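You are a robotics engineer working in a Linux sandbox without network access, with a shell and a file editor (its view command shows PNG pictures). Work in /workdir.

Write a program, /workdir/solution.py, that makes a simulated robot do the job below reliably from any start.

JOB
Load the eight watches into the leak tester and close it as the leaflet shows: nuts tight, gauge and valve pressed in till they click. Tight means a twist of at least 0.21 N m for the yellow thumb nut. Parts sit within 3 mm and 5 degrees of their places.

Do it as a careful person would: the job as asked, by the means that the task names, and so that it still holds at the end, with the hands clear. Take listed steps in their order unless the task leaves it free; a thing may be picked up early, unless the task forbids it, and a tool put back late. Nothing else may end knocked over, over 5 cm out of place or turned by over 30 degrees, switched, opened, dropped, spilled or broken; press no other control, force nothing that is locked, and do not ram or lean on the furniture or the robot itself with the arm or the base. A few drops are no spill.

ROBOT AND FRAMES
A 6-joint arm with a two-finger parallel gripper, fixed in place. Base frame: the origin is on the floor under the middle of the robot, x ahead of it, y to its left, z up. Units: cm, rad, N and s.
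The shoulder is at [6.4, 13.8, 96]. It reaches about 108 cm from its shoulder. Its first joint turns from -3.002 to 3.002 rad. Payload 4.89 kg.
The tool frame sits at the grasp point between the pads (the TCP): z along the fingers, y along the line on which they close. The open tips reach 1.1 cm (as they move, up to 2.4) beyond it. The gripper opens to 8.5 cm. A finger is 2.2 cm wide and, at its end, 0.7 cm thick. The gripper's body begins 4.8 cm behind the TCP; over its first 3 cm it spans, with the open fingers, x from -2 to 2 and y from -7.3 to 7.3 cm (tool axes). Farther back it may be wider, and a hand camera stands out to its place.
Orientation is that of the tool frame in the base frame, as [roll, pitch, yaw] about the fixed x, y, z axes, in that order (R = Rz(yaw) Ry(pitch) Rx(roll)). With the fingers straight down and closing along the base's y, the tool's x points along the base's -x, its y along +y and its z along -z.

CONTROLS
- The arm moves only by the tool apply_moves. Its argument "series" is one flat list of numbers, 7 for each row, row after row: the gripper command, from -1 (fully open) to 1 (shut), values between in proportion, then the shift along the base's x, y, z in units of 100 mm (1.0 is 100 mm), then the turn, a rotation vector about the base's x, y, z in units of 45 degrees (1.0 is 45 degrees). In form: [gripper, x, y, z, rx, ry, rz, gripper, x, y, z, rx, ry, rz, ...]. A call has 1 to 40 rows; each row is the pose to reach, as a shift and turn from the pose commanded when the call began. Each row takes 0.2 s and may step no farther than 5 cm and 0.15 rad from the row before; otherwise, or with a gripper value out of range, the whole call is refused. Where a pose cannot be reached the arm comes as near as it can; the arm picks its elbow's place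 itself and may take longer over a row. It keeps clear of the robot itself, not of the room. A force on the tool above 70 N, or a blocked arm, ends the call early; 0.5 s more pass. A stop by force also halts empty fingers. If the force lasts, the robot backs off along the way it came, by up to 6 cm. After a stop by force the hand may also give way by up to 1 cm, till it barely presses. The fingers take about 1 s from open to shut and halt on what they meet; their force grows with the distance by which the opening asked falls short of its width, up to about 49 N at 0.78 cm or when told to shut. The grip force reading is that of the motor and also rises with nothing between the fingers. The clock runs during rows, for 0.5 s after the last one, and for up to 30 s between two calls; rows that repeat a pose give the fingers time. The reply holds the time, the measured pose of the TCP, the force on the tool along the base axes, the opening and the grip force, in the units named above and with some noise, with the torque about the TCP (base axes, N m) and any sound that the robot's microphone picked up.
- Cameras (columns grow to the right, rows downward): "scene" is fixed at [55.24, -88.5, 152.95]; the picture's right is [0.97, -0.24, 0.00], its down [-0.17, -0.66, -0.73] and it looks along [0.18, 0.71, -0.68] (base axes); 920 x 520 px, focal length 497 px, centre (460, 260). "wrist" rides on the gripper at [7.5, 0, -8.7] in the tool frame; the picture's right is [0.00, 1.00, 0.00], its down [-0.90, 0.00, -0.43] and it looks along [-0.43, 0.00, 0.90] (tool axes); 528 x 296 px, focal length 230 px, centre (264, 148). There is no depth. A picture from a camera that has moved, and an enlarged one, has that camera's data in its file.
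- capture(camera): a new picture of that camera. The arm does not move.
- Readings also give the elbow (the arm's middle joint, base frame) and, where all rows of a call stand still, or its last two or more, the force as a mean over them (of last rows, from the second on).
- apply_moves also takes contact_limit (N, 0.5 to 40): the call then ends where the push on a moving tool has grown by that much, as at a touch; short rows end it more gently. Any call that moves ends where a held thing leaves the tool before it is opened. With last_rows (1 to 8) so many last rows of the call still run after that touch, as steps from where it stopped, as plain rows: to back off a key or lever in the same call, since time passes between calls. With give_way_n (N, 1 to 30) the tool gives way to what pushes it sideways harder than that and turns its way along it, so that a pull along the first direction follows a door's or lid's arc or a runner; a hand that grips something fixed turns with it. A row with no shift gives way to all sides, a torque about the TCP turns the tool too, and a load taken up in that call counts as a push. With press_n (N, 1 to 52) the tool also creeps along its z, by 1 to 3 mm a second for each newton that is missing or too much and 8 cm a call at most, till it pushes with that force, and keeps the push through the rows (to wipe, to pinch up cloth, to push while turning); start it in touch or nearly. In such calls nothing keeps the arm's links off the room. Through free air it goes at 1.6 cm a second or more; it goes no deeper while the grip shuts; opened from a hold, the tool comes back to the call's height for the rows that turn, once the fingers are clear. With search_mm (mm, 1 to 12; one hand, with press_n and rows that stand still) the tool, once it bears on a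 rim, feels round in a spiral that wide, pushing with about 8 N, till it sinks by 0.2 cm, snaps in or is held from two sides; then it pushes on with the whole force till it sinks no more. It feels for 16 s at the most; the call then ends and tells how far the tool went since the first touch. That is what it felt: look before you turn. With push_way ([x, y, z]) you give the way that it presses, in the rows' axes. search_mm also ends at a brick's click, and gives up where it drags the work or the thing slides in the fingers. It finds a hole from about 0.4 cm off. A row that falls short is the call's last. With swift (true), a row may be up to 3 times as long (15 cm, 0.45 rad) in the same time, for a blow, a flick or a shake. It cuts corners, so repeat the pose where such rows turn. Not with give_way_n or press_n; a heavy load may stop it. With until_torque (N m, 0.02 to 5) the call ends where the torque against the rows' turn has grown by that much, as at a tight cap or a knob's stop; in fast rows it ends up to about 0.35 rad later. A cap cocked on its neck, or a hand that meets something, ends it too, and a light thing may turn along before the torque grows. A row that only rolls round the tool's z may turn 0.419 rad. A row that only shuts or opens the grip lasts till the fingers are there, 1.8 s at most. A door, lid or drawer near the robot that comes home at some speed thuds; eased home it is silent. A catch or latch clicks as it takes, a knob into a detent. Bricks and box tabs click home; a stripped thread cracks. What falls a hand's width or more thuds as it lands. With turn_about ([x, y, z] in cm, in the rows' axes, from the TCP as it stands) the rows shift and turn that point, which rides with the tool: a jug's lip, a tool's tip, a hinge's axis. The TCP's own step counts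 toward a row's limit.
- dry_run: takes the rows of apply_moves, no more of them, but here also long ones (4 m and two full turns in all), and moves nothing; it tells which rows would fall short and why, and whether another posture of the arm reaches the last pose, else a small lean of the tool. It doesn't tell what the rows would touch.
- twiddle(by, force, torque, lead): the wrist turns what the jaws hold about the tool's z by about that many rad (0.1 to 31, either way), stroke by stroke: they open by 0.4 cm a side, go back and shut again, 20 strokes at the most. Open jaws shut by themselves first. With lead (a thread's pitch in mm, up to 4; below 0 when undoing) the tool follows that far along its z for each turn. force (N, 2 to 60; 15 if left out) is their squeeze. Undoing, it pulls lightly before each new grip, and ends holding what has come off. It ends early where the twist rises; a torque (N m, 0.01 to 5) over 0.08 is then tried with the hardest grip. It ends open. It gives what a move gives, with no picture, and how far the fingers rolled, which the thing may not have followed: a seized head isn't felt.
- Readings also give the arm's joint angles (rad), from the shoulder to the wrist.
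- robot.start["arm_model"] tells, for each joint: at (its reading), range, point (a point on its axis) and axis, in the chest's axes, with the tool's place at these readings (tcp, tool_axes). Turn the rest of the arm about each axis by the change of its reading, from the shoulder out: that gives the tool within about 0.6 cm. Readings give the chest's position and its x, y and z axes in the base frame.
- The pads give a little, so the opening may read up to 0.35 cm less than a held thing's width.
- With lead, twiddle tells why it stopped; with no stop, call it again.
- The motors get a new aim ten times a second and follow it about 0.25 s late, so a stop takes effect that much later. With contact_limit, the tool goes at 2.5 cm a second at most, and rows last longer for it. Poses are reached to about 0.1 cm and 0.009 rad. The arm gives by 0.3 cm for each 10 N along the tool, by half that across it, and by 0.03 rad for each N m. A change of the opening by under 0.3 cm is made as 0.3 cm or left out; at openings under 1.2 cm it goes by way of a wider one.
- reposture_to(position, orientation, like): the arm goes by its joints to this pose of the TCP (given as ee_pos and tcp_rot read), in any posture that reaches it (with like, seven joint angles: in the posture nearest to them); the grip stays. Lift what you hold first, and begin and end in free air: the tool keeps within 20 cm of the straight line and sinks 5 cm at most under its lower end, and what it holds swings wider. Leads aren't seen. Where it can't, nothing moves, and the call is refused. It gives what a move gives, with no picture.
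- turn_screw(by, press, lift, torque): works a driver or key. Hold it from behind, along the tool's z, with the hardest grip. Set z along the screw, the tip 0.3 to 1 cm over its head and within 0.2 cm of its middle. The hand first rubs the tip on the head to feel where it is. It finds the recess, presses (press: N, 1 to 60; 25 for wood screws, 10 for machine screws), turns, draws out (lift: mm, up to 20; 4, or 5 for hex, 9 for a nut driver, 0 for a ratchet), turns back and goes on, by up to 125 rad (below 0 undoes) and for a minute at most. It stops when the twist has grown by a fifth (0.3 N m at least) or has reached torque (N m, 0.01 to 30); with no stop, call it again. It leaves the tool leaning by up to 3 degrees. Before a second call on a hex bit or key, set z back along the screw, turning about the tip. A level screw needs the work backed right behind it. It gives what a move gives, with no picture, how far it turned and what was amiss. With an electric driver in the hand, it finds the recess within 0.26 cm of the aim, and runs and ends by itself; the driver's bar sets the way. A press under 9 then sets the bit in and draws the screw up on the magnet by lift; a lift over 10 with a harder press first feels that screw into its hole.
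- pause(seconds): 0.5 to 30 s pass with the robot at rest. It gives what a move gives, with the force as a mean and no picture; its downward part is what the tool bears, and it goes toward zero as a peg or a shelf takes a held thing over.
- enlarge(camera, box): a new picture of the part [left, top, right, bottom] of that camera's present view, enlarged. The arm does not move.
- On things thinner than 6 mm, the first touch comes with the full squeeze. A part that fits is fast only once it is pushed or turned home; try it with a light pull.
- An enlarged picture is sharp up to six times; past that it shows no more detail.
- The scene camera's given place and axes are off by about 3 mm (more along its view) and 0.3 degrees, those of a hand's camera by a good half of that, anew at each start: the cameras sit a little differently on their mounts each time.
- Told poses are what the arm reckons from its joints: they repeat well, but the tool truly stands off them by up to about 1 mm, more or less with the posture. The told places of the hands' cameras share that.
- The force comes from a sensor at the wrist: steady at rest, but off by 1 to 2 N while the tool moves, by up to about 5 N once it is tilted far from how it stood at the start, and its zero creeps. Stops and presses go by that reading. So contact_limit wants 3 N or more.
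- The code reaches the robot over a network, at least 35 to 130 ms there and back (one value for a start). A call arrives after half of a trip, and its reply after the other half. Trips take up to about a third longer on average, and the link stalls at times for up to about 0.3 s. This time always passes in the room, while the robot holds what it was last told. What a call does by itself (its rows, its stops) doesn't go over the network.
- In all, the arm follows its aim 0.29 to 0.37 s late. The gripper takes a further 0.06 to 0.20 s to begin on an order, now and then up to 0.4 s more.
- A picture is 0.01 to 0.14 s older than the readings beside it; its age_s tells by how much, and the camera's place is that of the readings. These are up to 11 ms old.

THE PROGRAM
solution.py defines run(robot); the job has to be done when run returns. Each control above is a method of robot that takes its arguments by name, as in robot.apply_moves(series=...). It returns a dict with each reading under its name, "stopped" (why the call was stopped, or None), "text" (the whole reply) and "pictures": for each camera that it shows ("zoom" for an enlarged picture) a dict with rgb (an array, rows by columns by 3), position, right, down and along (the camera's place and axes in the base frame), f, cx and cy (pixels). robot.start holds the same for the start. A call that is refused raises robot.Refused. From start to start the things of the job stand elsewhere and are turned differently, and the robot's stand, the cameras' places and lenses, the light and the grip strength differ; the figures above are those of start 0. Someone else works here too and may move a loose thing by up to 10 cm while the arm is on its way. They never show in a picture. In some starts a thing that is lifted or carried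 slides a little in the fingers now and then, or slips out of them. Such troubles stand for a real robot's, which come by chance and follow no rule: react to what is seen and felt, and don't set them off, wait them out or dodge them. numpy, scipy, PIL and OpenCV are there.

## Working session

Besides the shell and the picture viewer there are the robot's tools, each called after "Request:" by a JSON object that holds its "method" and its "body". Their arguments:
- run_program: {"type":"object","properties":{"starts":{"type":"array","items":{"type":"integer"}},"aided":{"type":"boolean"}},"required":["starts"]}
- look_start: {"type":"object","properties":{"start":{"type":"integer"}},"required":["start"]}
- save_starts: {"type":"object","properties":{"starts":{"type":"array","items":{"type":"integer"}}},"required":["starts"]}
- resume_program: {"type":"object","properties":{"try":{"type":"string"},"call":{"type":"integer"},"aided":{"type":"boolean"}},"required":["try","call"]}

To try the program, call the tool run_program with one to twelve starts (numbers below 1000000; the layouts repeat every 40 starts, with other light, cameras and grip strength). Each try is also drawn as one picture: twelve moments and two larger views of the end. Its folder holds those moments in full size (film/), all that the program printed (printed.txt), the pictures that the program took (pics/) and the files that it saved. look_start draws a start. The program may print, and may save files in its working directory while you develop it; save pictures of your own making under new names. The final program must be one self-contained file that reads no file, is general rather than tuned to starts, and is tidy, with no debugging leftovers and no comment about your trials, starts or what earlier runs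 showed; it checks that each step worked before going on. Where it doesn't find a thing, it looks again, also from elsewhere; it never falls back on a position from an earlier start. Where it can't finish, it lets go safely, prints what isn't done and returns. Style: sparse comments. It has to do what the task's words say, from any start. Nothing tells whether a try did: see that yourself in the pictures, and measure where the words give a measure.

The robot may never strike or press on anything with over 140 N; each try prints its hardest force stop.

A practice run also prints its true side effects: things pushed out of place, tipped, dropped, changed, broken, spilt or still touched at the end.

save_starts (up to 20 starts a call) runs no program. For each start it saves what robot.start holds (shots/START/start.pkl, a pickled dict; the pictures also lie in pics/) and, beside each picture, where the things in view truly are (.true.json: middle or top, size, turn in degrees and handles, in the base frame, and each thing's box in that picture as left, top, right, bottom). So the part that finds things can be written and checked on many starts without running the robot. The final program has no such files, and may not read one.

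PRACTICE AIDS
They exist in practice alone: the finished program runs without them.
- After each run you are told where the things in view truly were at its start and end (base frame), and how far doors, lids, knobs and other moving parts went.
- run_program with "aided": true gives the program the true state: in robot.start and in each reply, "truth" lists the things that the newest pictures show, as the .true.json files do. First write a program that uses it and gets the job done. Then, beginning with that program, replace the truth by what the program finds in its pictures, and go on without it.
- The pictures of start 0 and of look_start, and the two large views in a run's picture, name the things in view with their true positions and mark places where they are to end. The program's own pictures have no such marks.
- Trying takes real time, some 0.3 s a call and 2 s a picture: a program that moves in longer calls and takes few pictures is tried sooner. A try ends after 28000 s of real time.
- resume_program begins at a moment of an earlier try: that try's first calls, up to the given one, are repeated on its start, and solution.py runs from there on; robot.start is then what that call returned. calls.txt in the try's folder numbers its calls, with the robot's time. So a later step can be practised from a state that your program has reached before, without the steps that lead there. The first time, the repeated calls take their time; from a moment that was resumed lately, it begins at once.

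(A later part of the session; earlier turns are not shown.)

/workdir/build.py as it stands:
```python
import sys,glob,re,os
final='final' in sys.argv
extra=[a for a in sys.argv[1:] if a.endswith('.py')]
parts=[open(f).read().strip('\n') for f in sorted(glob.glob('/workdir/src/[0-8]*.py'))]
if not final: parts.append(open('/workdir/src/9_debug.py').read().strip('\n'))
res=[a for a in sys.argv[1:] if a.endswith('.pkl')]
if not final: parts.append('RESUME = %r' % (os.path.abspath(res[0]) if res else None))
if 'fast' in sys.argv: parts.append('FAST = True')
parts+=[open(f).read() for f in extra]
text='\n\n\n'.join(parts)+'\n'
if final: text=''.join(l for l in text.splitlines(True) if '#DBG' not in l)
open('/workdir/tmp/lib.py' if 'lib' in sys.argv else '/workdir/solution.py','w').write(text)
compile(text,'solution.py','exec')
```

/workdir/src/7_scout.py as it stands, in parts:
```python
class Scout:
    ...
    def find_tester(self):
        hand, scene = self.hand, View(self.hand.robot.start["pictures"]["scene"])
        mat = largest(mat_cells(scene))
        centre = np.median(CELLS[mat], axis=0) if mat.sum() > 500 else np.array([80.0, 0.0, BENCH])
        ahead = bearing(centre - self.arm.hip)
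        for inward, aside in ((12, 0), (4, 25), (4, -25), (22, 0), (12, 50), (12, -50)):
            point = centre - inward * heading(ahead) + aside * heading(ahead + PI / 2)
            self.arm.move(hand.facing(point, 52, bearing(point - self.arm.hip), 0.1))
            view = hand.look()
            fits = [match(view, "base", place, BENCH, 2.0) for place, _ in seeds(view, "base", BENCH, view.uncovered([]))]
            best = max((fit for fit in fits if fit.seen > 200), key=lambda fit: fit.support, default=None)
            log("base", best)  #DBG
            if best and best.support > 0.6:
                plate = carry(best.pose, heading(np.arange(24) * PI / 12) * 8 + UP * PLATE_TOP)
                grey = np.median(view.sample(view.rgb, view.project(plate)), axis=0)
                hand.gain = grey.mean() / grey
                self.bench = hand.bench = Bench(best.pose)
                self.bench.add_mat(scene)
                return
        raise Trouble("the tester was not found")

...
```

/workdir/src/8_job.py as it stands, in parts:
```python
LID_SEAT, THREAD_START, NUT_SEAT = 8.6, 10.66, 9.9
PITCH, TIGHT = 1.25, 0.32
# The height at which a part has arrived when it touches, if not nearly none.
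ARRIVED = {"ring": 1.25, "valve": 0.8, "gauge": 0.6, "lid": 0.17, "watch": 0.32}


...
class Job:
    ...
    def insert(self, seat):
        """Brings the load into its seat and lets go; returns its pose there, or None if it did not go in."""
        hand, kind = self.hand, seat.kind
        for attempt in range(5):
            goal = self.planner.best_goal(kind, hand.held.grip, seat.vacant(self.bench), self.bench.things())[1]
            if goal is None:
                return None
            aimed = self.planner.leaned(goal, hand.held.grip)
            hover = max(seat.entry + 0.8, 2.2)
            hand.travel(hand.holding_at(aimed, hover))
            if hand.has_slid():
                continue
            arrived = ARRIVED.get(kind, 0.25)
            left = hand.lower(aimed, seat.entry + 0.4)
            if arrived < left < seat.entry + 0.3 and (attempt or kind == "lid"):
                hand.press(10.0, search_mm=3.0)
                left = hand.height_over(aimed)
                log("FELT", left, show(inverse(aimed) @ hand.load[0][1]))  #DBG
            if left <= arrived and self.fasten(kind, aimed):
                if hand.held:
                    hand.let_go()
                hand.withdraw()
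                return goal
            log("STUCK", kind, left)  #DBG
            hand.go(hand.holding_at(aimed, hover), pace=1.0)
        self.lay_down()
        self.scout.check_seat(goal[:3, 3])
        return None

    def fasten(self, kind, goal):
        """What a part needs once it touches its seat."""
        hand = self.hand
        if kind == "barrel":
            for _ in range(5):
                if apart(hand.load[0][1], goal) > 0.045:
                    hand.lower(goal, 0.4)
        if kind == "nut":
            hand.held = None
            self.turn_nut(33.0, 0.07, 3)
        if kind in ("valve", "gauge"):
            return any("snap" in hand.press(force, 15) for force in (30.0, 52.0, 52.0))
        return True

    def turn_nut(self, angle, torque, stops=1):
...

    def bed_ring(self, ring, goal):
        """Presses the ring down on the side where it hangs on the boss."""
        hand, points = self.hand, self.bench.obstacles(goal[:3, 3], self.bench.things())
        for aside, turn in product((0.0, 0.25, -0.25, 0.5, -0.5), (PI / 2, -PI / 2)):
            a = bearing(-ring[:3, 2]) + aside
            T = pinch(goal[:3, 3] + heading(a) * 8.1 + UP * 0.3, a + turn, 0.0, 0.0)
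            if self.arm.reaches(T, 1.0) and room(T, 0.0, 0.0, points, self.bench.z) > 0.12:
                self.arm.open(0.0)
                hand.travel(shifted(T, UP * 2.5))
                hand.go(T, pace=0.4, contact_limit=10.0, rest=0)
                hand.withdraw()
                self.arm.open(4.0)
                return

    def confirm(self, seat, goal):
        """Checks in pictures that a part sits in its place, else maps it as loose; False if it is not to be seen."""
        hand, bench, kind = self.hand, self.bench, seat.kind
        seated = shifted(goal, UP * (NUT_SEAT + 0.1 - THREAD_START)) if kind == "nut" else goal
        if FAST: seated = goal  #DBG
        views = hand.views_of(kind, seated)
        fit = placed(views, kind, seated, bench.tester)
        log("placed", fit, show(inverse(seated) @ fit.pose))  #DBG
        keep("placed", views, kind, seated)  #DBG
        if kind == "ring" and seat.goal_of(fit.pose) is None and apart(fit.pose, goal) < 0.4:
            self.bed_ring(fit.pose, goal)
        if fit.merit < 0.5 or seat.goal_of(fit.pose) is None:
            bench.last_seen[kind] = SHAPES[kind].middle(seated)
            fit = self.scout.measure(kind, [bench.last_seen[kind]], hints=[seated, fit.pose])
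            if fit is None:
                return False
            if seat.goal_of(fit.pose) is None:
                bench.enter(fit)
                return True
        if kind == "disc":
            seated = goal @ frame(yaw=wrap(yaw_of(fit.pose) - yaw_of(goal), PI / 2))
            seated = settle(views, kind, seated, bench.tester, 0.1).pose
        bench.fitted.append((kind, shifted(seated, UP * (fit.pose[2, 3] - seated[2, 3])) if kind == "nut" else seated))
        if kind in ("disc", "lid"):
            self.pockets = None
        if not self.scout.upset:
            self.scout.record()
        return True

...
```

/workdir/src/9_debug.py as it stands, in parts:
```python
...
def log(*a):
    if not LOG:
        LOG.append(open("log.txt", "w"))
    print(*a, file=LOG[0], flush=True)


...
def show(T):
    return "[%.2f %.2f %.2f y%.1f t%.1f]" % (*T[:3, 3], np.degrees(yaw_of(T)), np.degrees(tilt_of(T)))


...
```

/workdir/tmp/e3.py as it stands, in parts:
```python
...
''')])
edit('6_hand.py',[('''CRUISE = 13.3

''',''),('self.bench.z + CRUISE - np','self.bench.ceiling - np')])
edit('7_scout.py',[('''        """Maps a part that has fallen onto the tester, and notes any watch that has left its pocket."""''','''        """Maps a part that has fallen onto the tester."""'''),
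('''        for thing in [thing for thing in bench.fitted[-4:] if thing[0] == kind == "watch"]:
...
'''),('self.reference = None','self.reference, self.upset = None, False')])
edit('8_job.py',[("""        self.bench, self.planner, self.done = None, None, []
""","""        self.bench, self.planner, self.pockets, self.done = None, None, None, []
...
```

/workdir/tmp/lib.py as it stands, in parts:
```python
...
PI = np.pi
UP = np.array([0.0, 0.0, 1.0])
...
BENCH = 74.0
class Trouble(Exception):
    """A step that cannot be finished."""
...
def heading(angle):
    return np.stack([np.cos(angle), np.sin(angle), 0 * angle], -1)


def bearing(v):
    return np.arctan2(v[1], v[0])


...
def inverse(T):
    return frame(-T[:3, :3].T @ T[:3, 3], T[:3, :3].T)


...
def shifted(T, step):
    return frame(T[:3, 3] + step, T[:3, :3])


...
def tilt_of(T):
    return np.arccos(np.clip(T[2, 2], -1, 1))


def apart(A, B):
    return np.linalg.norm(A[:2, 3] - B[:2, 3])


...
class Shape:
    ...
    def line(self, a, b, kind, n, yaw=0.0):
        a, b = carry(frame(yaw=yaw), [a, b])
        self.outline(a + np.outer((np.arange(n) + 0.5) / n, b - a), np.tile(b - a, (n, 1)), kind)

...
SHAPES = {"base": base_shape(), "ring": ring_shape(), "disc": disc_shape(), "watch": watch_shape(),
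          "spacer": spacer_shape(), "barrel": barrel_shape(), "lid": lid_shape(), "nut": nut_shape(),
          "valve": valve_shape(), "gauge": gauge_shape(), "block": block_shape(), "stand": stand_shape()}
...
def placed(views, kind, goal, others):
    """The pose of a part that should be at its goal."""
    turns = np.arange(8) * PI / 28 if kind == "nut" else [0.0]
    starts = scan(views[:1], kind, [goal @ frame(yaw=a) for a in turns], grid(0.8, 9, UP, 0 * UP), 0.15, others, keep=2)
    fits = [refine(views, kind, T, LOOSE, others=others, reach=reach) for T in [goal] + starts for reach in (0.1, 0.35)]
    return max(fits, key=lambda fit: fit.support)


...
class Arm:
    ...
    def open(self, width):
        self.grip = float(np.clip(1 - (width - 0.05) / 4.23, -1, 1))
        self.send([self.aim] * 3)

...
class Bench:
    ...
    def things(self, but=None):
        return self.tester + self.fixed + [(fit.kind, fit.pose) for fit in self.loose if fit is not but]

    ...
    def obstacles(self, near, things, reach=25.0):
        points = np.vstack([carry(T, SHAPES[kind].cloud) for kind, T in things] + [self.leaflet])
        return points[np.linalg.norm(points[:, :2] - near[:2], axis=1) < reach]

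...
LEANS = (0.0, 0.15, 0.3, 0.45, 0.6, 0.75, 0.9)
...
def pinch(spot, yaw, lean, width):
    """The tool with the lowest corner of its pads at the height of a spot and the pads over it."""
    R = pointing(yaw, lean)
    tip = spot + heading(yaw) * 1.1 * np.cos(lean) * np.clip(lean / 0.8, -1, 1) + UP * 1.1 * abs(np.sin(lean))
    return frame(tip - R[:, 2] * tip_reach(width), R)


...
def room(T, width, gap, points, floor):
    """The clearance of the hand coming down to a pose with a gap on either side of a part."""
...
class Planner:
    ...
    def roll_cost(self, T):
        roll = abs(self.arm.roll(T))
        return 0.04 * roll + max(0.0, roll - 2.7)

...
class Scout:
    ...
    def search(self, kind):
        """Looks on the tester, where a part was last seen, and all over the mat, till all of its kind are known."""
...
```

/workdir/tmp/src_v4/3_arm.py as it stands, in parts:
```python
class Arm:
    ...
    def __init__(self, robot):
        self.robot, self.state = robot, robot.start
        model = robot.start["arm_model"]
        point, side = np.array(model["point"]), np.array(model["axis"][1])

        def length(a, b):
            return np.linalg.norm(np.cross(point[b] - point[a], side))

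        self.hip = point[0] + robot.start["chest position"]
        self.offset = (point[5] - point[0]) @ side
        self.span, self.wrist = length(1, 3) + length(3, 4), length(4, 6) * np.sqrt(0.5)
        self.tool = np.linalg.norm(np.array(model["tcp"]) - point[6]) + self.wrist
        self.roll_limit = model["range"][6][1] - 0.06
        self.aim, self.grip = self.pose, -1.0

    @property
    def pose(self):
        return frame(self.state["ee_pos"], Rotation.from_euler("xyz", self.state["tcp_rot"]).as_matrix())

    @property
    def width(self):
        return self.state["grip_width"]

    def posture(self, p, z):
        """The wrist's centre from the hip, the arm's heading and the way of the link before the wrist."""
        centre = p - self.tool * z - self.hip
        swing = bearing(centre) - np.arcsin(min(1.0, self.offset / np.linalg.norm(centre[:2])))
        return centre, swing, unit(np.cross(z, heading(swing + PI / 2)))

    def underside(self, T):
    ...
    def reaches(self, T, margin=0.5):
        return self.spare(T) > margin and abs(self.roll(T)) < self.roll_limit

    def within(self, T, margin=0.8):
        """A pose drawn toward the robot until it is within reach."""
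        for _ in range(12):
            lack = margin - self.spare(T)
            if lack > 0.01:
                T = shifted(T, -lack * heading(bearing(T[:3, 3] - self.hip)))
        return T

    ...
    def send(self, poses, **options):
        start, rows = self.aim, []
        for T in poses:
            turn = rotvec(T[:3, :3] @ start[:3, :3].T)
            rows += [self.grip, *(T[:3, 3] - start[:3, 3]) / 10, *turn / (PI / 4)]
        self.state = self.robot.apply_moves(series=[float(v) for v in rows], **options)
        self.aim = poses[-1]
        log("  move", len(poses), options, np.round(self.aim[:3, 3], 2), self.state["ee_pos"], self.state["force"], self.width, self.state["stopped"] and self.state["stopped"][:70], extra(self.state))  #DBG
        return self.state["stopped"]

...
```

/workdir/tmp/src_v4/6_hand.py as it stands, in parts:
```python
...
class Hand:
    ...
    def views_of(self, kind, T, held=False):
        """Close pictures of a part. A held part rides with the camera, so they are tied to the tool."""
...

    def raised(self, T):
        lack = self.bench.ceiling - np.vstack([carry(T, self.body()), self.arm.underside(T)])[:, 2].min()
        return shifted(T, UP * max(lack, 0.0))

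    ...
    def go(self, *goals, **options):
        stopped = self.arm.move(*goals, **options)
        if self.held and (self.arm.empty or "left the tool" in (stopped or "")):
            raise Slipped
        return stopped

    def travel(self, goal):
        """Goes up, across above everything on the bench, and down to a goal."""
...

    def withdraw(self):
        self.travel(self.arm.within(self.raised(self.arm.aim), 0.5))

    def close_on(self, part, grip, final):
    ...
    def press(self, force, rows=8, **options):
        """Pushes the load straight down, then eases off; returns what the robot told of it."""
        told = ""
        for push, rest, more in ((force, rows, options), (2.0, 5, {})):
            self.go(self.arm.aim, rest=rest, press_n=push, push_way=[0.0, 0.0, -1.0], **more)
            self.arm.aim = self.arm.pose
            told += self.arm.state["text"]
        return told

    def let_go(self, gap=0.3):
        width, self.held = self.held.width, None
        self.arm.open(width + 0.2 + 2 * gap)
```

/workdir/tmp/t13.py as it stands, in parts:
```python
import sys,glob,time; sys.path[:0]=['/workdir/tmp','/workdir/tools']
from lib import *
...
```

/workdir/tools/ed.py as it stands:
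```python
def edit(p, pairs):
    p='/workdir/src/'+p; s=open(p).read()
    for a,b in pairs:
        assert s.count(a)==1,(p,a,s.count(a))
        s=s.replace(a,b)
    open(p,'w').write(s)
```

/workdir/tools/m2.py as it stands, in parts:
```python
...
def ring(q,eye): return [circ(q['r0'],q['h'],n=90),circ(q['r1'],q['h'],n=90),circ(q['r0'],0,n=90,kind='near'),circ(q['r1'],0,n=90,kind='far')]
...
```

```bash
cd /workdir && grep -n "heard: pop" runs/02[567]_start*/log.txt | cut -c1-230; f=$(grep -l "heard: pop" runs/02[567]_start*/log.txt | head -1); grep -B8 -A8 "heard: pop" $f | cut -c1-200 | head -40; cat runs/026_start58/printed.txt | head
```

```text
runs/025_start51/log.txt:625:  move 6 {'press_n': 2.0, 'push_way': [0.0, 0.0, -1.0]} [ 76.18 -23.58  86.22] [76.09, -23.55, 86.24] [3.9, 0.5, 0.8] 4.36 None heard: pop
runs/026_start42/log.txt:619:  move 6 {'press_n': 2.0, 'push_way': [0.0, 0.0, -1.0]} [71.03  6.54 86.02] [70.95, 6.54, 86.08] [6.1, -0.6, 2.2] 4.36 None heard: pop
runs/026_start56/log.txt:566:  move 6 {'press_n': 2.0, 'push_way': [0.0, 0.0, -1.0]} [75.26 -3.29 86.34] [75.22, -3.27, 86.39] [2.8, -1.9, 2.2] 4.27 None heard: pop
runs/026_start81/log.txt:613:  move 6 {'press_n': 2.0, 'push_way': [0.0, 0.0, -1.0]} [ 86.17 -13.68  86.03] [86.13, -13.67, 86.07] [3.4, -0.8, 3.0] 4.44 None heard: pop
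  move 27 {} [ 75.94 -23.48  91.56] [76.0, -23.52, 91.56] [-1.7, 0.5, 0.3] 4.36 None 
in hand gauge[76.11 -23.61 87.41 y-30.3 t0.1] s0.92 c1.00 n116 same 0.93 of 0.94 change [-0.00 0.00 0.01 y0.0 t0.0] 
  move 3 {'contact_limit': 6.0} [ 75.94 -23.48  90.76] [75.94, -23.48, 90.78] [-1.7, 0.9, 0.6] 4.36 None 
  move 6 {'contact_limit': 6.0} [ 75.94 -23.48  88.76] [75.97, -23.51, 89.46] [-1.7, 0.8, 1.3] 4.36 stopped in row 6: the force on the tool changed by as much as was aske 
lowered [0.04 -0.02 0.10 y-0.1 t0.1] [-1.7, 0.8, 1.3]
  move 16 {'press_n': 30.0, 'push_way': [0.0, 0.0, -1.0]} [ 75.94 -23.48  89.46] [76.0, -23.52, 89.42] [-3.6, 3.0, 29.2] 4.36 None 
  move 6 {'press_n': 2.0, 'push_way': [0.0, 0.0, -1.0]} [ 76.   -23.52  89.42] [75.97, -23.51, 89.47] [-1.6, 0.9, 1.1] 4.36 None 
  move 16 {'press_n': 52.0, 'push_way': [0.0, 0.0, -1.0]} [ 75.97 -23.51  89.47] [76.18, -23.58, 86.22] [-0.6, 3.7, 40.3] 4.4 None heard: snap
  move 6 {'press_n': 2.0, 'push_way': [0.0, 0.0, -1.0]} [ 76.18 -23.58  86.22] [76.09, -23.55, 86.24] [3.9, 0.5, 0.8] 4.36 None heard: pop
  move 3 {} [ 76.09 -23.55  86.24] [76.09, -23.55, 86.24] [-1.4, 1.2, 1.1] 5.2 None heard: snap
  move 3 {} [ 76.09 -23.55  89.84] [75.95, -23.47, 89.82] [-2.1, 0.7, 0.2] 5.2 None 
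placed gauge[76.04 -23.54 85.16 y-30.2 t0.0] s0.96 c1.00 n122 [-0.02 0.02 -0.04 y0.0 t0.0]
  move 12 {} [ 76.4  -27.58 106.09] [76.38, -27.57, 106.03] [-2.1, 1.1, 0.1] 5.2 None 
```

```bash
cd /workdir && cat > tmp/t14.py <<'EOF'
import re,glob,sys
for f in sorted(glob.glob(sys.argv[1])):
    t=open(f).read()
    for name in ('valve','gauge'):
        if '===== '+name not in t: continue
        s=t[t.index('===== '+name):]
        if name=='valve' and '===== gauge' in s: s=s[:s.index('===== gauge')]
        L=s.split('\n'); out=[]; grip=''
        for i,l in enumerate(L):
            if l.startswith('closed'): grip=l.split()[2]
            if l.startswith('plan') and 'final' in l: tilt=re.search(r'tool \[.*? t([\d.]+)\]',l)[1]; pt=re.search(r't([\d.]+)\]',l)[1]
            m=re.search(r"'press_n': ([\d.]+).*\} \[(.*?)\] \[(.*?)\] \[(.*?)\]",l)
            h=re.search('heard: (.*)',l)
            if m and float(m[1])>2:
                z0=float(m[2].split()[2]); z1=float(m[3].split(',')[2]); fz=float(m[4].split(',')[2])
                out.append('%dN:dz%.2f f%.0f%s'%(float(m[1]),z1-z0,fz,' '+h[1] if h else ''))
            elif h: out.append('('+h[1]+')')
        print(f[5:16],name,'grip',grip,'part',pt,' | '.join(out))
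EOF
python3 tmp/t14.py 'runs/02[0567]_start*/log.txt' | sort -k2,2 -s
```

```text
020_start41 gauge grip 43.8 part 0.1 30N:dz-0.12 f30 snap
020_start48 gauge grip 44.4 part 46.9 30N:dz-0.04 f30 | 52N:dz-3.35 f48 snap | (pop)
020_start57 gauge grip 42.8 part 47.6 30N:dz-0.14 f29 snap
020_start59 gauge grip 37.4 part 91.2 30N:dz-0.23 f30 snap
025_start43 gauge grip 40.0 part 0.0 30N:dz-0.13 f30 snap
025_start45 gauge grip 39.4 part 47.8 30N:dz-0.14 f29 snap
025_start46 gauge grip 41.3 part 0.1 30N:dz-0.10 f30 snap
025_start49 gauge grip 49.7 part 0.0 30N:dz-0.16 f30 snap
025_start51 gauge grip 46.5 part 46.8 30N:dz-0.04 f29 | 52N:dz-3.25 f40 snap | (pop) | (snap)
025_start52 gauge grip 48.7 part 47.2 30N:dz-0.11 f29 snap
025_start53 gauge grip 45.6 part 47.3 30N:dz-0.14 f28 snap
026_start40 gauge grip 44.8 part 0.0 30N:dz-0.12 f29 snap
026_start42 gauge grip 39.8 part 47.6 30N:dz-0.01 f29 | 52N:dz-3.21 f51 snap | (pop) | (snap)
026_start44 gauge grip 43.1 part 0.1 30N:dz-0.13 f29 snap
026_start47 gauge grip 37.1 part 0.1 30N:dz-0.17 f28 snap
026_start54 gauge grip 39.3 part 47.3 10N:dz-0.79 f10 | 30N:dz-0.20 f29 snap
026_start55 gauge grip 47.3 part 0.0 30N:dz-0.11 f28 snap
026_start56 gauge grip 36.1 part 47.4 30N:dz-0.06 f29 | 52N:dz-2.82 f52 snap | (pop) | (snap)
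026_start58 gauge grip 37.2 part 0.0 30N:dz-0.11 f30 snap
026_start81 gauge grip 39.7 part 0.1 30N:dz-0.05 f30 | 52N:dz-3.35 f53 snap | (pop) | (snap)
027_start50 gauge grip 50.0 part 0.0 30N:dz-0.14 f29 snap
020_start41 valve grip 44.7 part 82.3 30N:dz-1.56 f30 snap
020_start48 valve grip 45.7 part 81.2 30N:dz-0.98 f27 snap
020_start57 valve grip 43.3 part 84.5 30N:dz-1.32 f28 snap
020_start59 valve grip 38.9 part 82.3 30N:dz-1.38 f21 snap
025_start43 valve grip 40.6 part 82.6 30N:dz-1.29 f27 snap
025_start45 valve grip 39.5 part 83.1 30N:dz-1.36 f26 snap
025_start46 valve grip 41.9 part 82.4 30N:dz-1.20 f27 snap
025_start49 valve grip 51.6 part 83.4 30N:dz-1.26 f27 snap
025_start51 valve grip 49.1 part 81.9 30N:dz-1.20 f27 snap
025_start52 valve grip 50.9 part 82.8 30N:dz-1.36 f26 snap
025_start53 valve grip 47.7 part 83.3 30N:dz-1.39 f29 snap
026_start40 valve grip 46.0 part 82.9 30N:dz-1.30 f29 snap
026_start42 valve grip 41.3 part 81.8 30N:dz-1.39 f26 snap
026_start44 valve grip 43.8 part 82.0 30N:dz-1.03 f29 snap
026_start47 valve grip 37.8 part 82.8 30N:dz-0.92 f28 snap
026_start54 valve grip 40.1 part 81.5 30N:dz-1.17 f26 snap
026_start55 valve grip 48.6 part 82.1 30N:dz-1.25 f29 snap
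026_start56 valve grip 37.1 part 83.0 30N:dz-1.28 f28 snap
026_start58 valve grip 37.9 part 82.7 30N:dz-1.21 f28 snap
026_start81 valve grip 41.2 part 82.2 30N:dz-1.64 f28 snap
027_start50 valve grip 51.2 part 82.5 30N:dz-1.45 f28 snap
```

```bash
cd /workdir && grep -B4 -A7 "heard: pop" runs/020_start48/log.txt | cut -c1-200; for s in 025_start51 026_start42 026_start56 026_start81 026_start40 026_start58; do grep "^placed gauge" runs/$s/log.txt; done; cat tmp/drop.py | head -50
```

```text
lowered [0.02 -0.04 0.19 y-0.1 t0.1] [0.5, -0.1, 0.7]
  move 16 {'press_n': 30.0, 'push_way': [0.0, 0.0, -1.0]} [ 81.16 -13.61  89.33] [81.17, -13.56, 89.29] [-4.2, 2.1, 29.5] 4.36 None 
  move 6 {'press_n': 2.0, 'push_way': [0.0, 0.0, -1.0]} [ 81.17 -13.56  89.29] [81.16, -13.56, 89.32] [0.9, -0.3, 0.9] 4.36 None 
  move 16 {'press_n': 52.0, 'push_way': [0.0, 0.0, -1.0]} [ 81.16 -13.56  89.32] [81.41, -13.63, 85.97] [-3.1, 2.1, 47.9] 4.6 None heard: snap
  move 6 {'press_n': 2.0, 'push_way': [0.0, 0.0, -1.0]} [ 81.41 -13.63  85.97] [81.33, -13.61, 86.07] [4.9, -0.4, 2.9] 4.64 None heard: pop
  move 3 {} [ 81.33 -13.61  86.07] [81.35, -13.62, 86.12] [1.1, 0.0, 0.7] 5.12 None 
  move 3 {} [ 81.33 -13.61  89.73] [81.16, -13.61, 89.69] [0.6, -0.5, 0.2] 5.12 None 
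placed gauge[80.87 -13.47 85.24 y165.0 t0.3] s0.93 c1.00 n120 [0.08 -0.00 0.16 y-0.0 t0.3]
  move 14 {} [ 81.28 -17.48 105.95] [81.32, -17.47, 105.87] [0.3, -0.3, 1.5] 5.12 None 
placed gauge[76.04 -23.54 85.16 y-30.2 t0.0] s0.96 c1.00 n122 [-0.02 0.02 -0.04 y0.0 t0.0]
placed gauge[70.97 6.56 85.06 y0.1 t0.1] s0.97 c1.00 n122 [-0.03 -0.01 0.01 y0.0 t0.1]
placed gauge[75.87 -3.45 85.12 y-15.0 t0.2] s0.96 c1.00 n124 [-0.13 -0.04 0.04 y0.0 t0.2]
placed gauge[85.93 -13.56 85.07 y15.0 t0.3] s0.91 c1.00 n122 [-0.04 0.01 0.01 y-0.0 t0.3]
placed gauge[86.03 -3.53 85.05 y-15.0 t0.1] s0.93 c1.00 n122 [0.02 0.01 0.00 y0.0 t0.1]
placed gauge[76.00 -13.50 85.11 y-0.1 t0.2] s0.97 c1.00 n121 [0.00 0.00 0.03 y0.0 t0.2]
import random
RNG = random.Random()
_go = Hand.go
DROPS = Counter()


def test_go(self, *goals, **options):
    """Practice only: lets go on purpose on the way to the tester, to exercise the recovery."""
    if self.held and len(goals) > 6 and self.bench.on_tester(goals[-1][:3, 3], 3.0):
        kind = self.held.kind
        key = kind, len(self.bench.fitted)
        if not DROPS:
            RNG.seed(SEED + int(abs(self.bench.base[:2, 3]).sum()))
            DROPS[None] = 1
        DROPS[key] += 1
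        if DROPS[key] == 1 and RNG.random() < CHANCE.get(kind, 0):
            over = [k for k, T in enumerate(goals) if self.bench.on_tester((T @ self.held.pose)[:3, 3], 0.0)]
            k = RNG.choice(over) if over and RNG.random() < OVER else RNG.randrange(1, len(goals))
            _go(self, *goals[:k + 1], **options)
            if kind in SMALL and RNG.random() < TUMBLE:
                T = self.arm.aim
                S = about(T[:3, 3], T[:3, 1] * RNG.choice((-1, 1)) * RNG.uniform(0.3, 0.7)) @ T
                self.arm.move(self.arm.within(self.raised(S) if not self.bench.on_tester(T[:3, 3], 10) else self.raised(shifted(S, UP * 2))))
            self.arm.grip = max(-1.0, 1 - (self.held.width + 1.6) / 4.23)
            self.arm.move(*goals[k + 1:k + 3] if self.arm.aim is goals[k] else [self.arm.aim], rest=4, pace=2.5)
            log("TESTDROP", kind)
            raise Slipped
    return _go(self, *goals, **options)


Hand.go = test_go
_choose = Job.choose


def test_choose(self, kind, goals):
    for p in [p for p in self.bench.loose if p.inspected and tilt_of(p.pose) > 0.5 and p.kind == kind == "watch" and not self.bench.on_tester(p.middle, 1.0)]:
        plan = self.planner.direct(p, goals) or self.planner.indirect(p, goals)
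        log("TESTRIGHT", p, plan is not None)
        if plan:
            return plan
    return _choose(self, kind, goals)


Job.choose = test_choose
```

```bash
cd /workdir && cp -r src tmp/src_v5 && python3 - <<'EOF'
import sys; sys.path.insert(0,'/workdir/tools')
from ed import edit
edit('3_arm.py',[('''        self.aim, self.grip = self.pose, -1.0
''','''        self.aim, self.grip, self.heard = self.pose, -1.0, ""
'''),
('''        self.aim = poses[-1]
''','''        self.aim = poses[-1]
        self.heard += "".join(line for line in self.state["text"].splitlines() if line.startswith("heard"))
'''),
('''    @property
    def empty(self):''','''    @property
    def latched(self):
        """Whether a catch was heard to take, and not to let go again."""
        return max(self.heard.rfind("snap"), self.heard.rfind("click")) > self.heard.rfind("pop")

    @property
    def empty(self):''')])
edit('6_hand.py',[('''    def raised(self, T):
        lack = self.bench.ceiling - ''','''    def raised(self, T, over=0.0):
        lack = max(self.bench.ceiling, over) - '''),
('''    def withdraw(self):
        self.travel(self.arm.within(self.raised(self.arm.aim), 0.5))
''','''    def withdraw(self, over=0.0):
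        self.travel(self.arm.within(self.raised(self.arm.aim, over), 0.5))
'''),
('''        """Pushes the load straight down, then eases off; returns what the robot told of it."""
        told = ""
''','''        """Pushes straight down, then eases off."""
'''),
('''            told += self.arm.state["text"]
        return told
''','''
    def push_at(self, poses, clearance, force=0.0):
        """Touches or presses with the shut fingers at the first of some poses that has room."""
        arm, bench = self.arm, self.bench
        for T in poses:
            over, points = shifted(T, UP * 2.8), bench.obstacles(T[:3, 3], bench.things())
            if arm.reaches(T, 1.0) and arm.reaches(over) and room(T, 0.0, 0.0, points, bench.z) > clearance:
                arm.open(0.0)
                self.travel(over)
                if self.go(T, pace=0.4, contact_limit=10.0, rest=0) and force:
                    self.press(force, 15)
                self.go(over)
                self.withdraw()
                arm.open(5.0)
                return
''')])
s=open('src/8_job.py').read()
a=s.index('    def bed_ring(self'); b=s.index('    def confirm(self')
s=s[:a]+'''    def bed_ring(self, ring, goal):
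        """Presses the ring down on the side where it hangs on the boss."""
        sides = product(bearing(-ring[:3, 2]) + np.array([0.0, 0.25, -0.25, 0.5, -0.5]), (PI / 2, -PI / 2))
        self.hand.push_at((pinch(goal[:3, 3] + heading(a) * 8.1 + UP * 0.3, a + turn, 0.0, 0.0) for a, turn in sides), 0.12)

    def push_home(self, fit, goal):
        """Presses on the top of a valve or gauge that stands in its port till it clicks; returns its new fit."""
        kind, height = fit.kind, SHAPES[fit.kind].height
        for force in (42.0, 52.0, 52.0):
            if not self.arm.latched and fit.merit > 0.5 and apart(fit.pose, goal) < 0.4:
                poses = [pinch(goal[:3, 3] + UP * (height - 0.4), k * PI / 6, lean, 0.0) for lean in LEANS[:3] for k in range(12)]
                self.hand.push_at(sorted(poses, key=lambda T: self.planner.roll_cost(T) - tilt_of(T)), 0.6, force)
                fit = placed(self.hand.views_of(kind, goal), kind, goal, self.bench.tester)
                log("PUSHED", force, self.arm.heard, fit, show(inverse(goal) @ fit.pose))  #DBG
        return fit

'''+s[b:]
open('src/8_job.py','w').write(s)
edit('8_job.py',[('''            if left <= arrived and self.fasten(kind, aimed):
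                if hand.held:
                    hand.let_go()
                hand.withdraw()
                return goal
''','''            if left <= arrived:
                self.fasten(kind, aimed)
                if hand.held:
                    hand.let_go()
                hand.withdraw(goal[2, 3] + SHAPES[kind].height + 1.0)
                return goal
'''),
('''            return any("snap" in hand.press(force, 15) for force in (30.0, 52.0, 52.0))
        return True
''','''            self.arm.heard = ""
            hand.press(GRIP_PUSH, 15)
'''),
('''PITCH, TIGHT = 1.25, 0.32
''','''PITCH, TIGHT = 1.25, 0.32
# The push that the pads can pass on without sliding.
GRIP_PUSH = 28.0
'''),
('''            self.bed_ring(fit.pose, goal)
''','''            self.bed_ring(fit.pose, goal)
        if kind in ("valve", "gauge"):
            fit = self.push_home(fit, goal)
'''),
('''        if kind == "disc":
            seated = goal @''','''        if kind in ("valve", "gauge") and not self.arm.latched:
            raise Trouble("the %s did not click" % kind)
        if kind == "disc":
            seated = goal @''')])
edit('7_scout.py',[('''else np.array([80.0, 0.0, BENCH])''','''else np.append(1.5 * self.arm.pose[:2, 3], BENCH)''')])
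EOF
cat > tmp/weak.py <<'EOF'
GRIP_PUSH = 4.0
EOF
ls runs/026_start81/c*.pkl runs/026_start42/c*.pkl | tr '\n' ' '; grep "=====" runs/026_start81/log.txt | tail -3
```

```text
runs/026_start42/c031.pkl runs/026_start42/c050.pkl runs/026_start42/c073.pkl runs/026_start42/c200.pkl runs/026_start42/c218.pkl runs/026_start42/c241.pkl runs/026_start42/c321.pkl runs/026_start42/c339.pkl runs/026_start42/c361.pkl runs/026_start42/c389.pkl runs/026_start42/c509.pkl runs/026_start42/c530.pkl runs/026_start81/c031.pkl runs/026_start81/c049.pkl runs/026_start81/c071.pkl runs/026_start81/c147.pkl runs/026_start81/c165.pkl runs/026_start81/c187.pkl runs/026_start81/c297.pkl runs/026_start81/c315.pkl runs/026_start81/c336.pkl runs/026_start81/c365.pkl runs/026_start81/c471.pkl runs/026_start81/c524.pkl ===== nuts call 365 time 656.5 cpu 40
===== valve call 471 time 1395.2 cpu 47
===== gauge call 524 time 1509.7 cpu 54
```

```bash
cd /workdir && python3 build.py fast tmp/weak.py && python3 -m pyflakes solution.py 2>&1 | head
```

```text
python3.13: No module named pyflakes
```

Request:
{"method": "run_program", "body": {"starts": [81,56,48,82,83,85]}}

```text
start 81: the program ran to its end; ended at 967 s after 523 calls; force stops 0; side effects: none; picture: runs/028_start81/film.png
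truly, at the start (base frame, cm): red sealing ring middle [91.2, 28.4, 75.5], turned 10.0 degrees; clear pressure barrel middle [98.4, 8.4, 77.5], turned -96.0 degrees; blue pressure lid middle [94.8, -52.0, 75.7], turned -83.0 degrees; carousel disc middle [70.6, 28.4, 74.8], turned 8.0 degrees; orange spacer middle [82.6, 4.5, 74.6], turned -83.0 degrees; sealed grey watch middle [72.7, -29.8, 74.5], turned -94.0 degrees; sealed grey watch middle [68.3, -39.1, 74.5], turned -115.0 degrees; sealed grey watch middle [65.0, -56.8, 74.5], turned 76.0 degrees; sealed grey watch middle [66.5, -47.5, 74.5], turned 91.0 degrees; carousel disc middle [71.2, 9.0, 74.8], turned 158.0 degrees; orange spacer middle [68.8, -6.4, 74.6], turned 84.0 degrees; sealed grey watch middle [77.2, -57.1, 74.5], turned 155.0 degrees; sealed grey watch middle [74.4, -36.6, 74.5], turned -88.0 degrees; sealed grey watch middle [75.9, -68.8, 74.5], turned -70.0 degrees; sealed grey watch middle [77.4, -49.9, 74.5], turned -71.0 degrees; yellow thumb nut middle [75.8, -42.9, 74.9], turned -61.0 degrees
truly, at the end (base frame, cm): red sealing ring middle [86.1, -13.4, 75.8], turned -13.0 degrees; clear pressure barrel middle [86.1, -13.5, 79.6], turned -141.0 degrees; blue pressure lid middle [87.6, -13.5, 84.3], turned -90.0 degrees; carousel disc middle [86.0, -13.5, 77.6], turned 0.0 degrees; sealed grey watch middle [86.0, -9.5, 80.5], turned 89.0 degrees; sealed grey watch middle [86.0, -9.6, 77.7], turned 91.0 degrees; carousel disc middle [86.0, -13.4, 80.4], turned 179.0 degrees; yellow thumb nut middle [81.4, -5.5, 85.6], turned -3.0 degrees; yellow thumb nut middle [95.2, -13.5, 85.6], turned -49.0 degrees; yellow thumb nut middle [81.4, -21.5, 85.6], turned -49.0 degrees; pressure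 gauge middle [86.0, -13.5, 86.9], turned -143.0 degrees; red relief valve middle [76.2, -22.0, 77.9], turned 156.0 degrees; fitting holder middle [67.5, -19.5, 74.9], turned -90.0 degrees; leaflet middle [121.5, -13.5, 87.3], turned -90.0 degrees

start 56: the program ran to its end; ended at 817 s after 471 calls; force stops 0; side effects: none; picture: runs/028_start56/film.png
truly, at the start (base frame, cm): red sealing ring middle [87.7, 37.1, 75.5], turned -1.0 degrees; clear pressure barrel middle [83.6, 17.4, 77.5], turned -113.0 degrees; blue pressure lid middle [82.9, -30.7, 75.7], turned -56.0 degrees; carousel disc middle [63.6, 39.3, 74.8], turned -73.0 degrees; orange spacer middle [62.7, -10.1, 74.6], turned -1.0 degrees; sealed grey watch middle [55.7, -18.9, 74.5], turned -82.0 degrees; sealed grey watch middle [54.9, -26.8, 74.5], turned 154.0 degrees; sealed grey watch middle [55.4, -38.3, 74.5], turned 57.0 degrees; sealed grey watch middle [71.4, -54.0, 74.5], turned 26.0 degrees; carousel disc middle [61.5, 18.3, 74.8], turned -100.0 degrees; orange spacer middle [55.3, 2.1, 74.6], turned 171.0 degrees; sealed grey watch middle [62.2, -20.1, 74.5], turned -93.0 degrees; sealed grey watch middle [54.1, -47.3, 74.5], turned -80.0 degrees; sealed grey watch middle [65.7, -33.9, 74.5], turned -68.0 degrees; sealed grey watch middle [65.9, -43.8, 74.5], turned -102.0 degrees; yellow thumb nut middle [77.6, -47.7, 74.9], turned -167.0 degrees
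truly, at the end (base frame, cm): red sealing ring middle [76.1, -3.5, 75.8], turned -30.0 degrees; clear pressure barrel middle [76.0, -3.5, 79.6], turned -134.0 degrees; blue pressure lid middle [77.6, -3.6, 84.3], turned -90.0 degrees; carousel disc middle [76.1, -3.5, 77.6], turned -90.0 degrees; sealed grey watch middle [76.1, -7.4, 77.8], turned -90.0 degrees; carousel disc middle [76.0, -3.5, 80.4], turned -89.0 degrees; sealed grey watch middle [72.2, -3.6, 80.5], turned -179.0 degrees; sealed grey watch middle [72.2, -3.5, 77.7], turned -180.0 degrees; yellow thumb nut middle [71.4, -11.5, 85.6], turned -154.0 degrees; yellow thumb nut middle [85.2, -3.5, 85.6], turned -128.0 degrees; yellow thumb nut middle [71.4, 4.5, 85.6], turned 52.0 degrees; pressure gauge middle [76.1, -3.6, 86.9], turned 157.0 degrees; red relief valve middle [66.2, -12.0, 77.9], turned 165.0 degrees; fitting holder middle [57.5, -9.5, 74.9], turned -90.0 degrees; leaflet middle [110.6, -3.6, 87.3], turned -90.0 degrees

start 48: the program ran to its end; ended at 959 s after 550 calls; force stops 0; side effects: none; picture: runs/028_start48/film.png
truly, at the start (base frame, cm): red sealing ring middle [89.5, 31.3, 75.5], turned -6.0 degrees; clear pressure barrel middle [89.4, 7.1, 77.5], turned 55.0 degrees; blue pressure lid middle [86.6, -40.9, 75.7], turned 69.0 degrees; carousel disc middle [68.5, 32.5, 74.8], turned -100.0 degrees; orange spacer middle [62.8, -9.9, 74.6], turned 170.0 degrees; sealed grey watch middle [62.0, -35.0, 74.5], turned -67.0 degrees; sealed grey watch middle [65.8, -43.3, 74.5], turned -27.0 degrees; sealed grey watch middle [59.6, -43.6, 74.5], turned -171.0 degrees; sealed grey watch middle [61.1, -51.6, 74.5], turned -87.0 degrees;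 carousel disc middle [66.3, 11.3, 74.8], turned -58.0 degrees; orange spacer middle [63.7, -5.2, 74.6], turned 66.0 degrees; sealed grey watch middle [69.2, -34.3, 74.5], turned -93.0 degrees; sealed grey watch middle [66.8, -55.3, 74.5], turned -11.0 degrees; sealed grey watch middle [86.9, -60.1, 74.5], turned 37.0 degrees; sealed grey watch middle [69.3, -49.3, 74.5], turned -97.0 degrees; yellow thumb nut middle [61.2, -57.6, 74.9], turned 6.0 degrees
truly, at the end (base frame, cm): red sealing ring middle [81.0, -13.5, 75.8], turned -36.0 degrees; clear pressure barrel middle [81.0, -13.5, 79.6], turned 40.0 degrees; blue pressure lid middle [80.2, -12.2, 84.3], turned 30.0 degrees; carousel disc middle [81.0, -13.5, 77.6], turned -90.0 degrees; carousel disc middle [81.0, -13.5, 80.4], turned -89.0 degrees; yellow thumb nut middle [76.4, -5.5, 85.6], turned 27.0 degrees; yellow thumb nut middle [76.4, -21.5, 85.6], turned 27.0 degrees; yellow thumb nut middle [90.2, -13.5, 85.6], turned -51.0 degrees; pressure gauge middle [81.0, -13.5, 86.9], turned 82.0 degrees; red relief valve middle [71.2, -22.0, 77.9], turned -129.0 degrees; fitting holder middle [62.5, -19.5, 74.9], turned -90.0 degrees; leaflet middle [113.8, -15.7, 87.3], turned -91.0 degrees

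start 82: the program ran to its end; ended at 832 s after 477 calls; force stops 0; side effects: none; picture: runs/028_start82/film.png
truly, at the start (base frame, cm): red sealing ring middle [76.9, 48.9, 75.5], turned -4.0 degrees; clear pressure barrel middle [81.0, 28.2, 77.5], turned 169.0 degrees; blue pressure lid middle [80.1, -23.0, 75.7], turned -104.0 degrees; carousel disc middle [58.9, 52.2, 74.8], turned 164.0 degrees; orange spacer middle [57.5, 11.2, 74.6], turned -33.0 degrees; sealed grey watch middle [58.1, -10.6, 74.5], turned -132.0 degrees; sealed grey watch middle [55.0, -17.1, 74.5], turned -22.0 degrees; sealed grey watch middle [53.7, -27.9, 74.5], turned -12.0 degrees; sealed grey watch middle [80.6, -39.8, 74.5], turned 136.0 degrees; carousel disc middle [58.6, 28.8, 74.8], turned -140.0 degrees; orange spacer middle [50.1, 9.4, 74.6], turned 110.0 degrees; sealed grey watch middle [61.0, -16.4, 74.5], turned 89.0 degrees; sealed grey watch middle [54.1, -43.5, 74.5], turned -166.0 degrees; sealed grey watch middle [62.5, -23.5, 74.5], turned -89.0 degrees; sealed grey watch middle [61.6, -35.2, 74.5], turned -111.0 degrees; yellow thumb nut middle [49.4, -17.5, 74.9], turned 3.0 degrees
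truly, at the end (base frame, cm): red sealing ring middle [70.9, 6.5, 75.8], turned -30.0 degrees; clear pressure barrel middle [70.9, 6.5, 79.6], turned 153.0 degrees; blue pressure lid middle [72.5, 6.5, 84.3], turned -90.0 degrees; carousel disc middle [71.0, 6.5, 80.4], turned 88.0 degrees; carousel disc middle [71.0, 6.5, 77.6], turned 180.0 degrees; yellow thumb nut middle [66.4, -1.5, 85.6], turned 27.0 degrees; yellow thumb nut middle [66.4, 14.5, 85.6], turned 157.0 degrees; yellow thumb nut middle [80.2, 6.5, 85.6], turned 0.0 degrees; pressure gauge middle [71.0, 6.5, 86.9], turned 136.0 degrees; red relief valve middle [61.2, -2.0, 77.9], turned 174.0 degrees; fitting holder middle [52.5, 0.5, 74.9], turned -90.0 degrees; leaflet middle [102.5, 12.8, 87.3], turned -87.0 degrees

start 83: the program ran to its end; ended at 890 s after 491 calls; force stops 0; side effects: none; picture: runs/028_start83/film.png
truly, at the start (base frame, cm): red sealing ring middle [80.1, 22.8, 75.5], turned -15.0 degrees; clear pressure barrel middle [82.8, -0.1, 77.5], turned -67.0 degrees; blue pressure lid middle [76.7, -45.1, 75.7], turned 117.0 degrees; carousel disc middle [61.0, 28.6, 74.8], turned 91.0 degrees; orange spacer middle [49.6, -15.5, 74.6], turned -10.0 degrees; sealed grey watch middle [53.6, -35.4, 74.5], turned -23.0 degrees; sealed grey watch middle [57.6, -62.1, 74.5], turned 119.0 degrees; sealed grey watch middle [76.9, -69.9, 74.5], turned -2.0 degrees; sealed grey watch middle [51.3, -68.9, 74.5], turned 48.0 degrees; carousel disc middle [54.9, 7.3, 74.8], turned -105.0 degrees; orange spacer middle [56.5, -16.2, 74.6], turned -71.0 degrees; sealed grey watch middle [49.0, -48.1, 74.5], turned 157.0 degrees; sealed grey watch middle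 [49.2, -6.9, 74.5], turned -16.0 degrees; sealed grey watch middle [60.2, -42.5, 74.5], turned -170.0 degrees; sealed grey watch middle [59.7, -52.0, 74.5], turned -117.0 degrees; yellow thumb nut middle [50.1, -63.1, 74.9], turned 178.0 degrees
truly, at the end (base frame, cm): red sealing ring middle [71.0, -18.5, 75.8], turned -46.0 degrees; clear pressure barrel middle [71.0, -18.6, 79.6], turned -84.0 degrees; blue pressure lid middle [70.3, -19.9, 84.3], turned 150.0 degrees; carousel disc middle [71.0, -18.6, 77.6], turned 90.0 degrees; sealed grey watch middle [71.0, -14.7, 77.7], turned 90.0 degrees; carousel disc middle [71.0, -18.6, 80.4], turned -90.0 degrees; yellow thumb nut middle [66.4, -26.5, 85.6], turned -154.0 degrees; yellow thumb nut middle [66.4, -10.5, 85.6], turned 154.0 degrees; yellow thumb nut middle [80.2, -18.5, 85.6], turned -154.0 degrees; pressure gauge middle [71.0, -18.5, 86.9], turned 125.0 degrees; red relief valve middle [61.2, -27.0, 77.9], turned -158.0 degrees; fitting holder middle [52.5, -24.5, 74.9], turned -90.0 degrees; leaflet middle [105.0, -20.2, 87.3], turned -87.0 degrees

start 85: the program ran to its end; ended at 1084 s after 605 calls; force stops 0; side effects: none; picture: runs/028_start85/film.png
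truly, at the start (base frame, cm): red sealing ring middle [87.1, 31.7, 75.5], turned 7.0 degrees; clear pressure barrel middle [91.3, 7.6, 77.5], turned 112.0 degrees; blue pressure lid middle [90.4, -36.6, 75.7], turned -14.0 degrees; carousel disc middle [67.4, 25.0, 74.8], turned -108.0 degrees; orange spacer middle [62.5, 10.4, 74.6], turned -21.0 degrees; sealed grey watch middle [63.3, -28.1, 74.5], turned -81.0 degrees; sealed grey watch middle [63.4, -35.4, 74.5], turned -113.0 degrees; sealed grey watch middle [62.4, -43.8, 74.5], turned -115.0 degrees; sealed grey watch middle [63.5, -53.1, 74.5], turned -80.0 degrees; carousel disc middle [73.1, 7.9, 74.8], turned 88.0 degrees; orange spacer middle [60.4, 5.7, 74.6], turned 175.0 degrees; sealed grey watch middle [71.5, -35.2, 74.5], turned 71.0 degrees; sealed grey watch middle [62.7, -9.6, 74.5], turned -37.0 degrees; sealed grey watch middle [70.1, -42.1, 74.5], turned -68.0 degrees; sealed grey watch middle [71.6, -53.3, 74.5], turned -61.0 degrees; yellow thumb nut middle [89.0, -53.6, 74.9], turned 52.0 degrees
truly, at the end (base frame, cm): red sealing ring middle [81.0, -13.4, 75.8], turned -24.0 degrees; clear pressure barrel middle [80.9, -13.5, 79.6], turned 95.0 degrees; blue pressure lid middle [80.3, -12.2, 84.3], turned 30.0 degrees; carousel disc middle [80.9, -13.5, 77.6], turned -90.0 degrees; carousel disc middle [81.1, -13.5, 80.4], turned 90.0 degrees; sealed grey watch middle [81.0, -9.5, 77.7], turned 90.0 degrees; yellow thumb nut middle [76.4, -21.5, 85.6], turned 78.0 degrees; yellow thumb nut middle [76.4, -5.5, 85.6], turned 1.0 degrees; yellow thumb nut middle [90.2, -13.5, 85.6], turned 154.0 degrees; pressure gauge middle [81.0, -13.5, 86.9], turned 121.0 degrees; red relief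 valve middle [71.2, -22.0, 77.9], turned 139.0 degrees; fitting holder middle [62.5, -19.5, 74.9], turned -90.0 degrees; leaflet middle [115.4, -17.0, 87.3], turned -91.0 degrees
```

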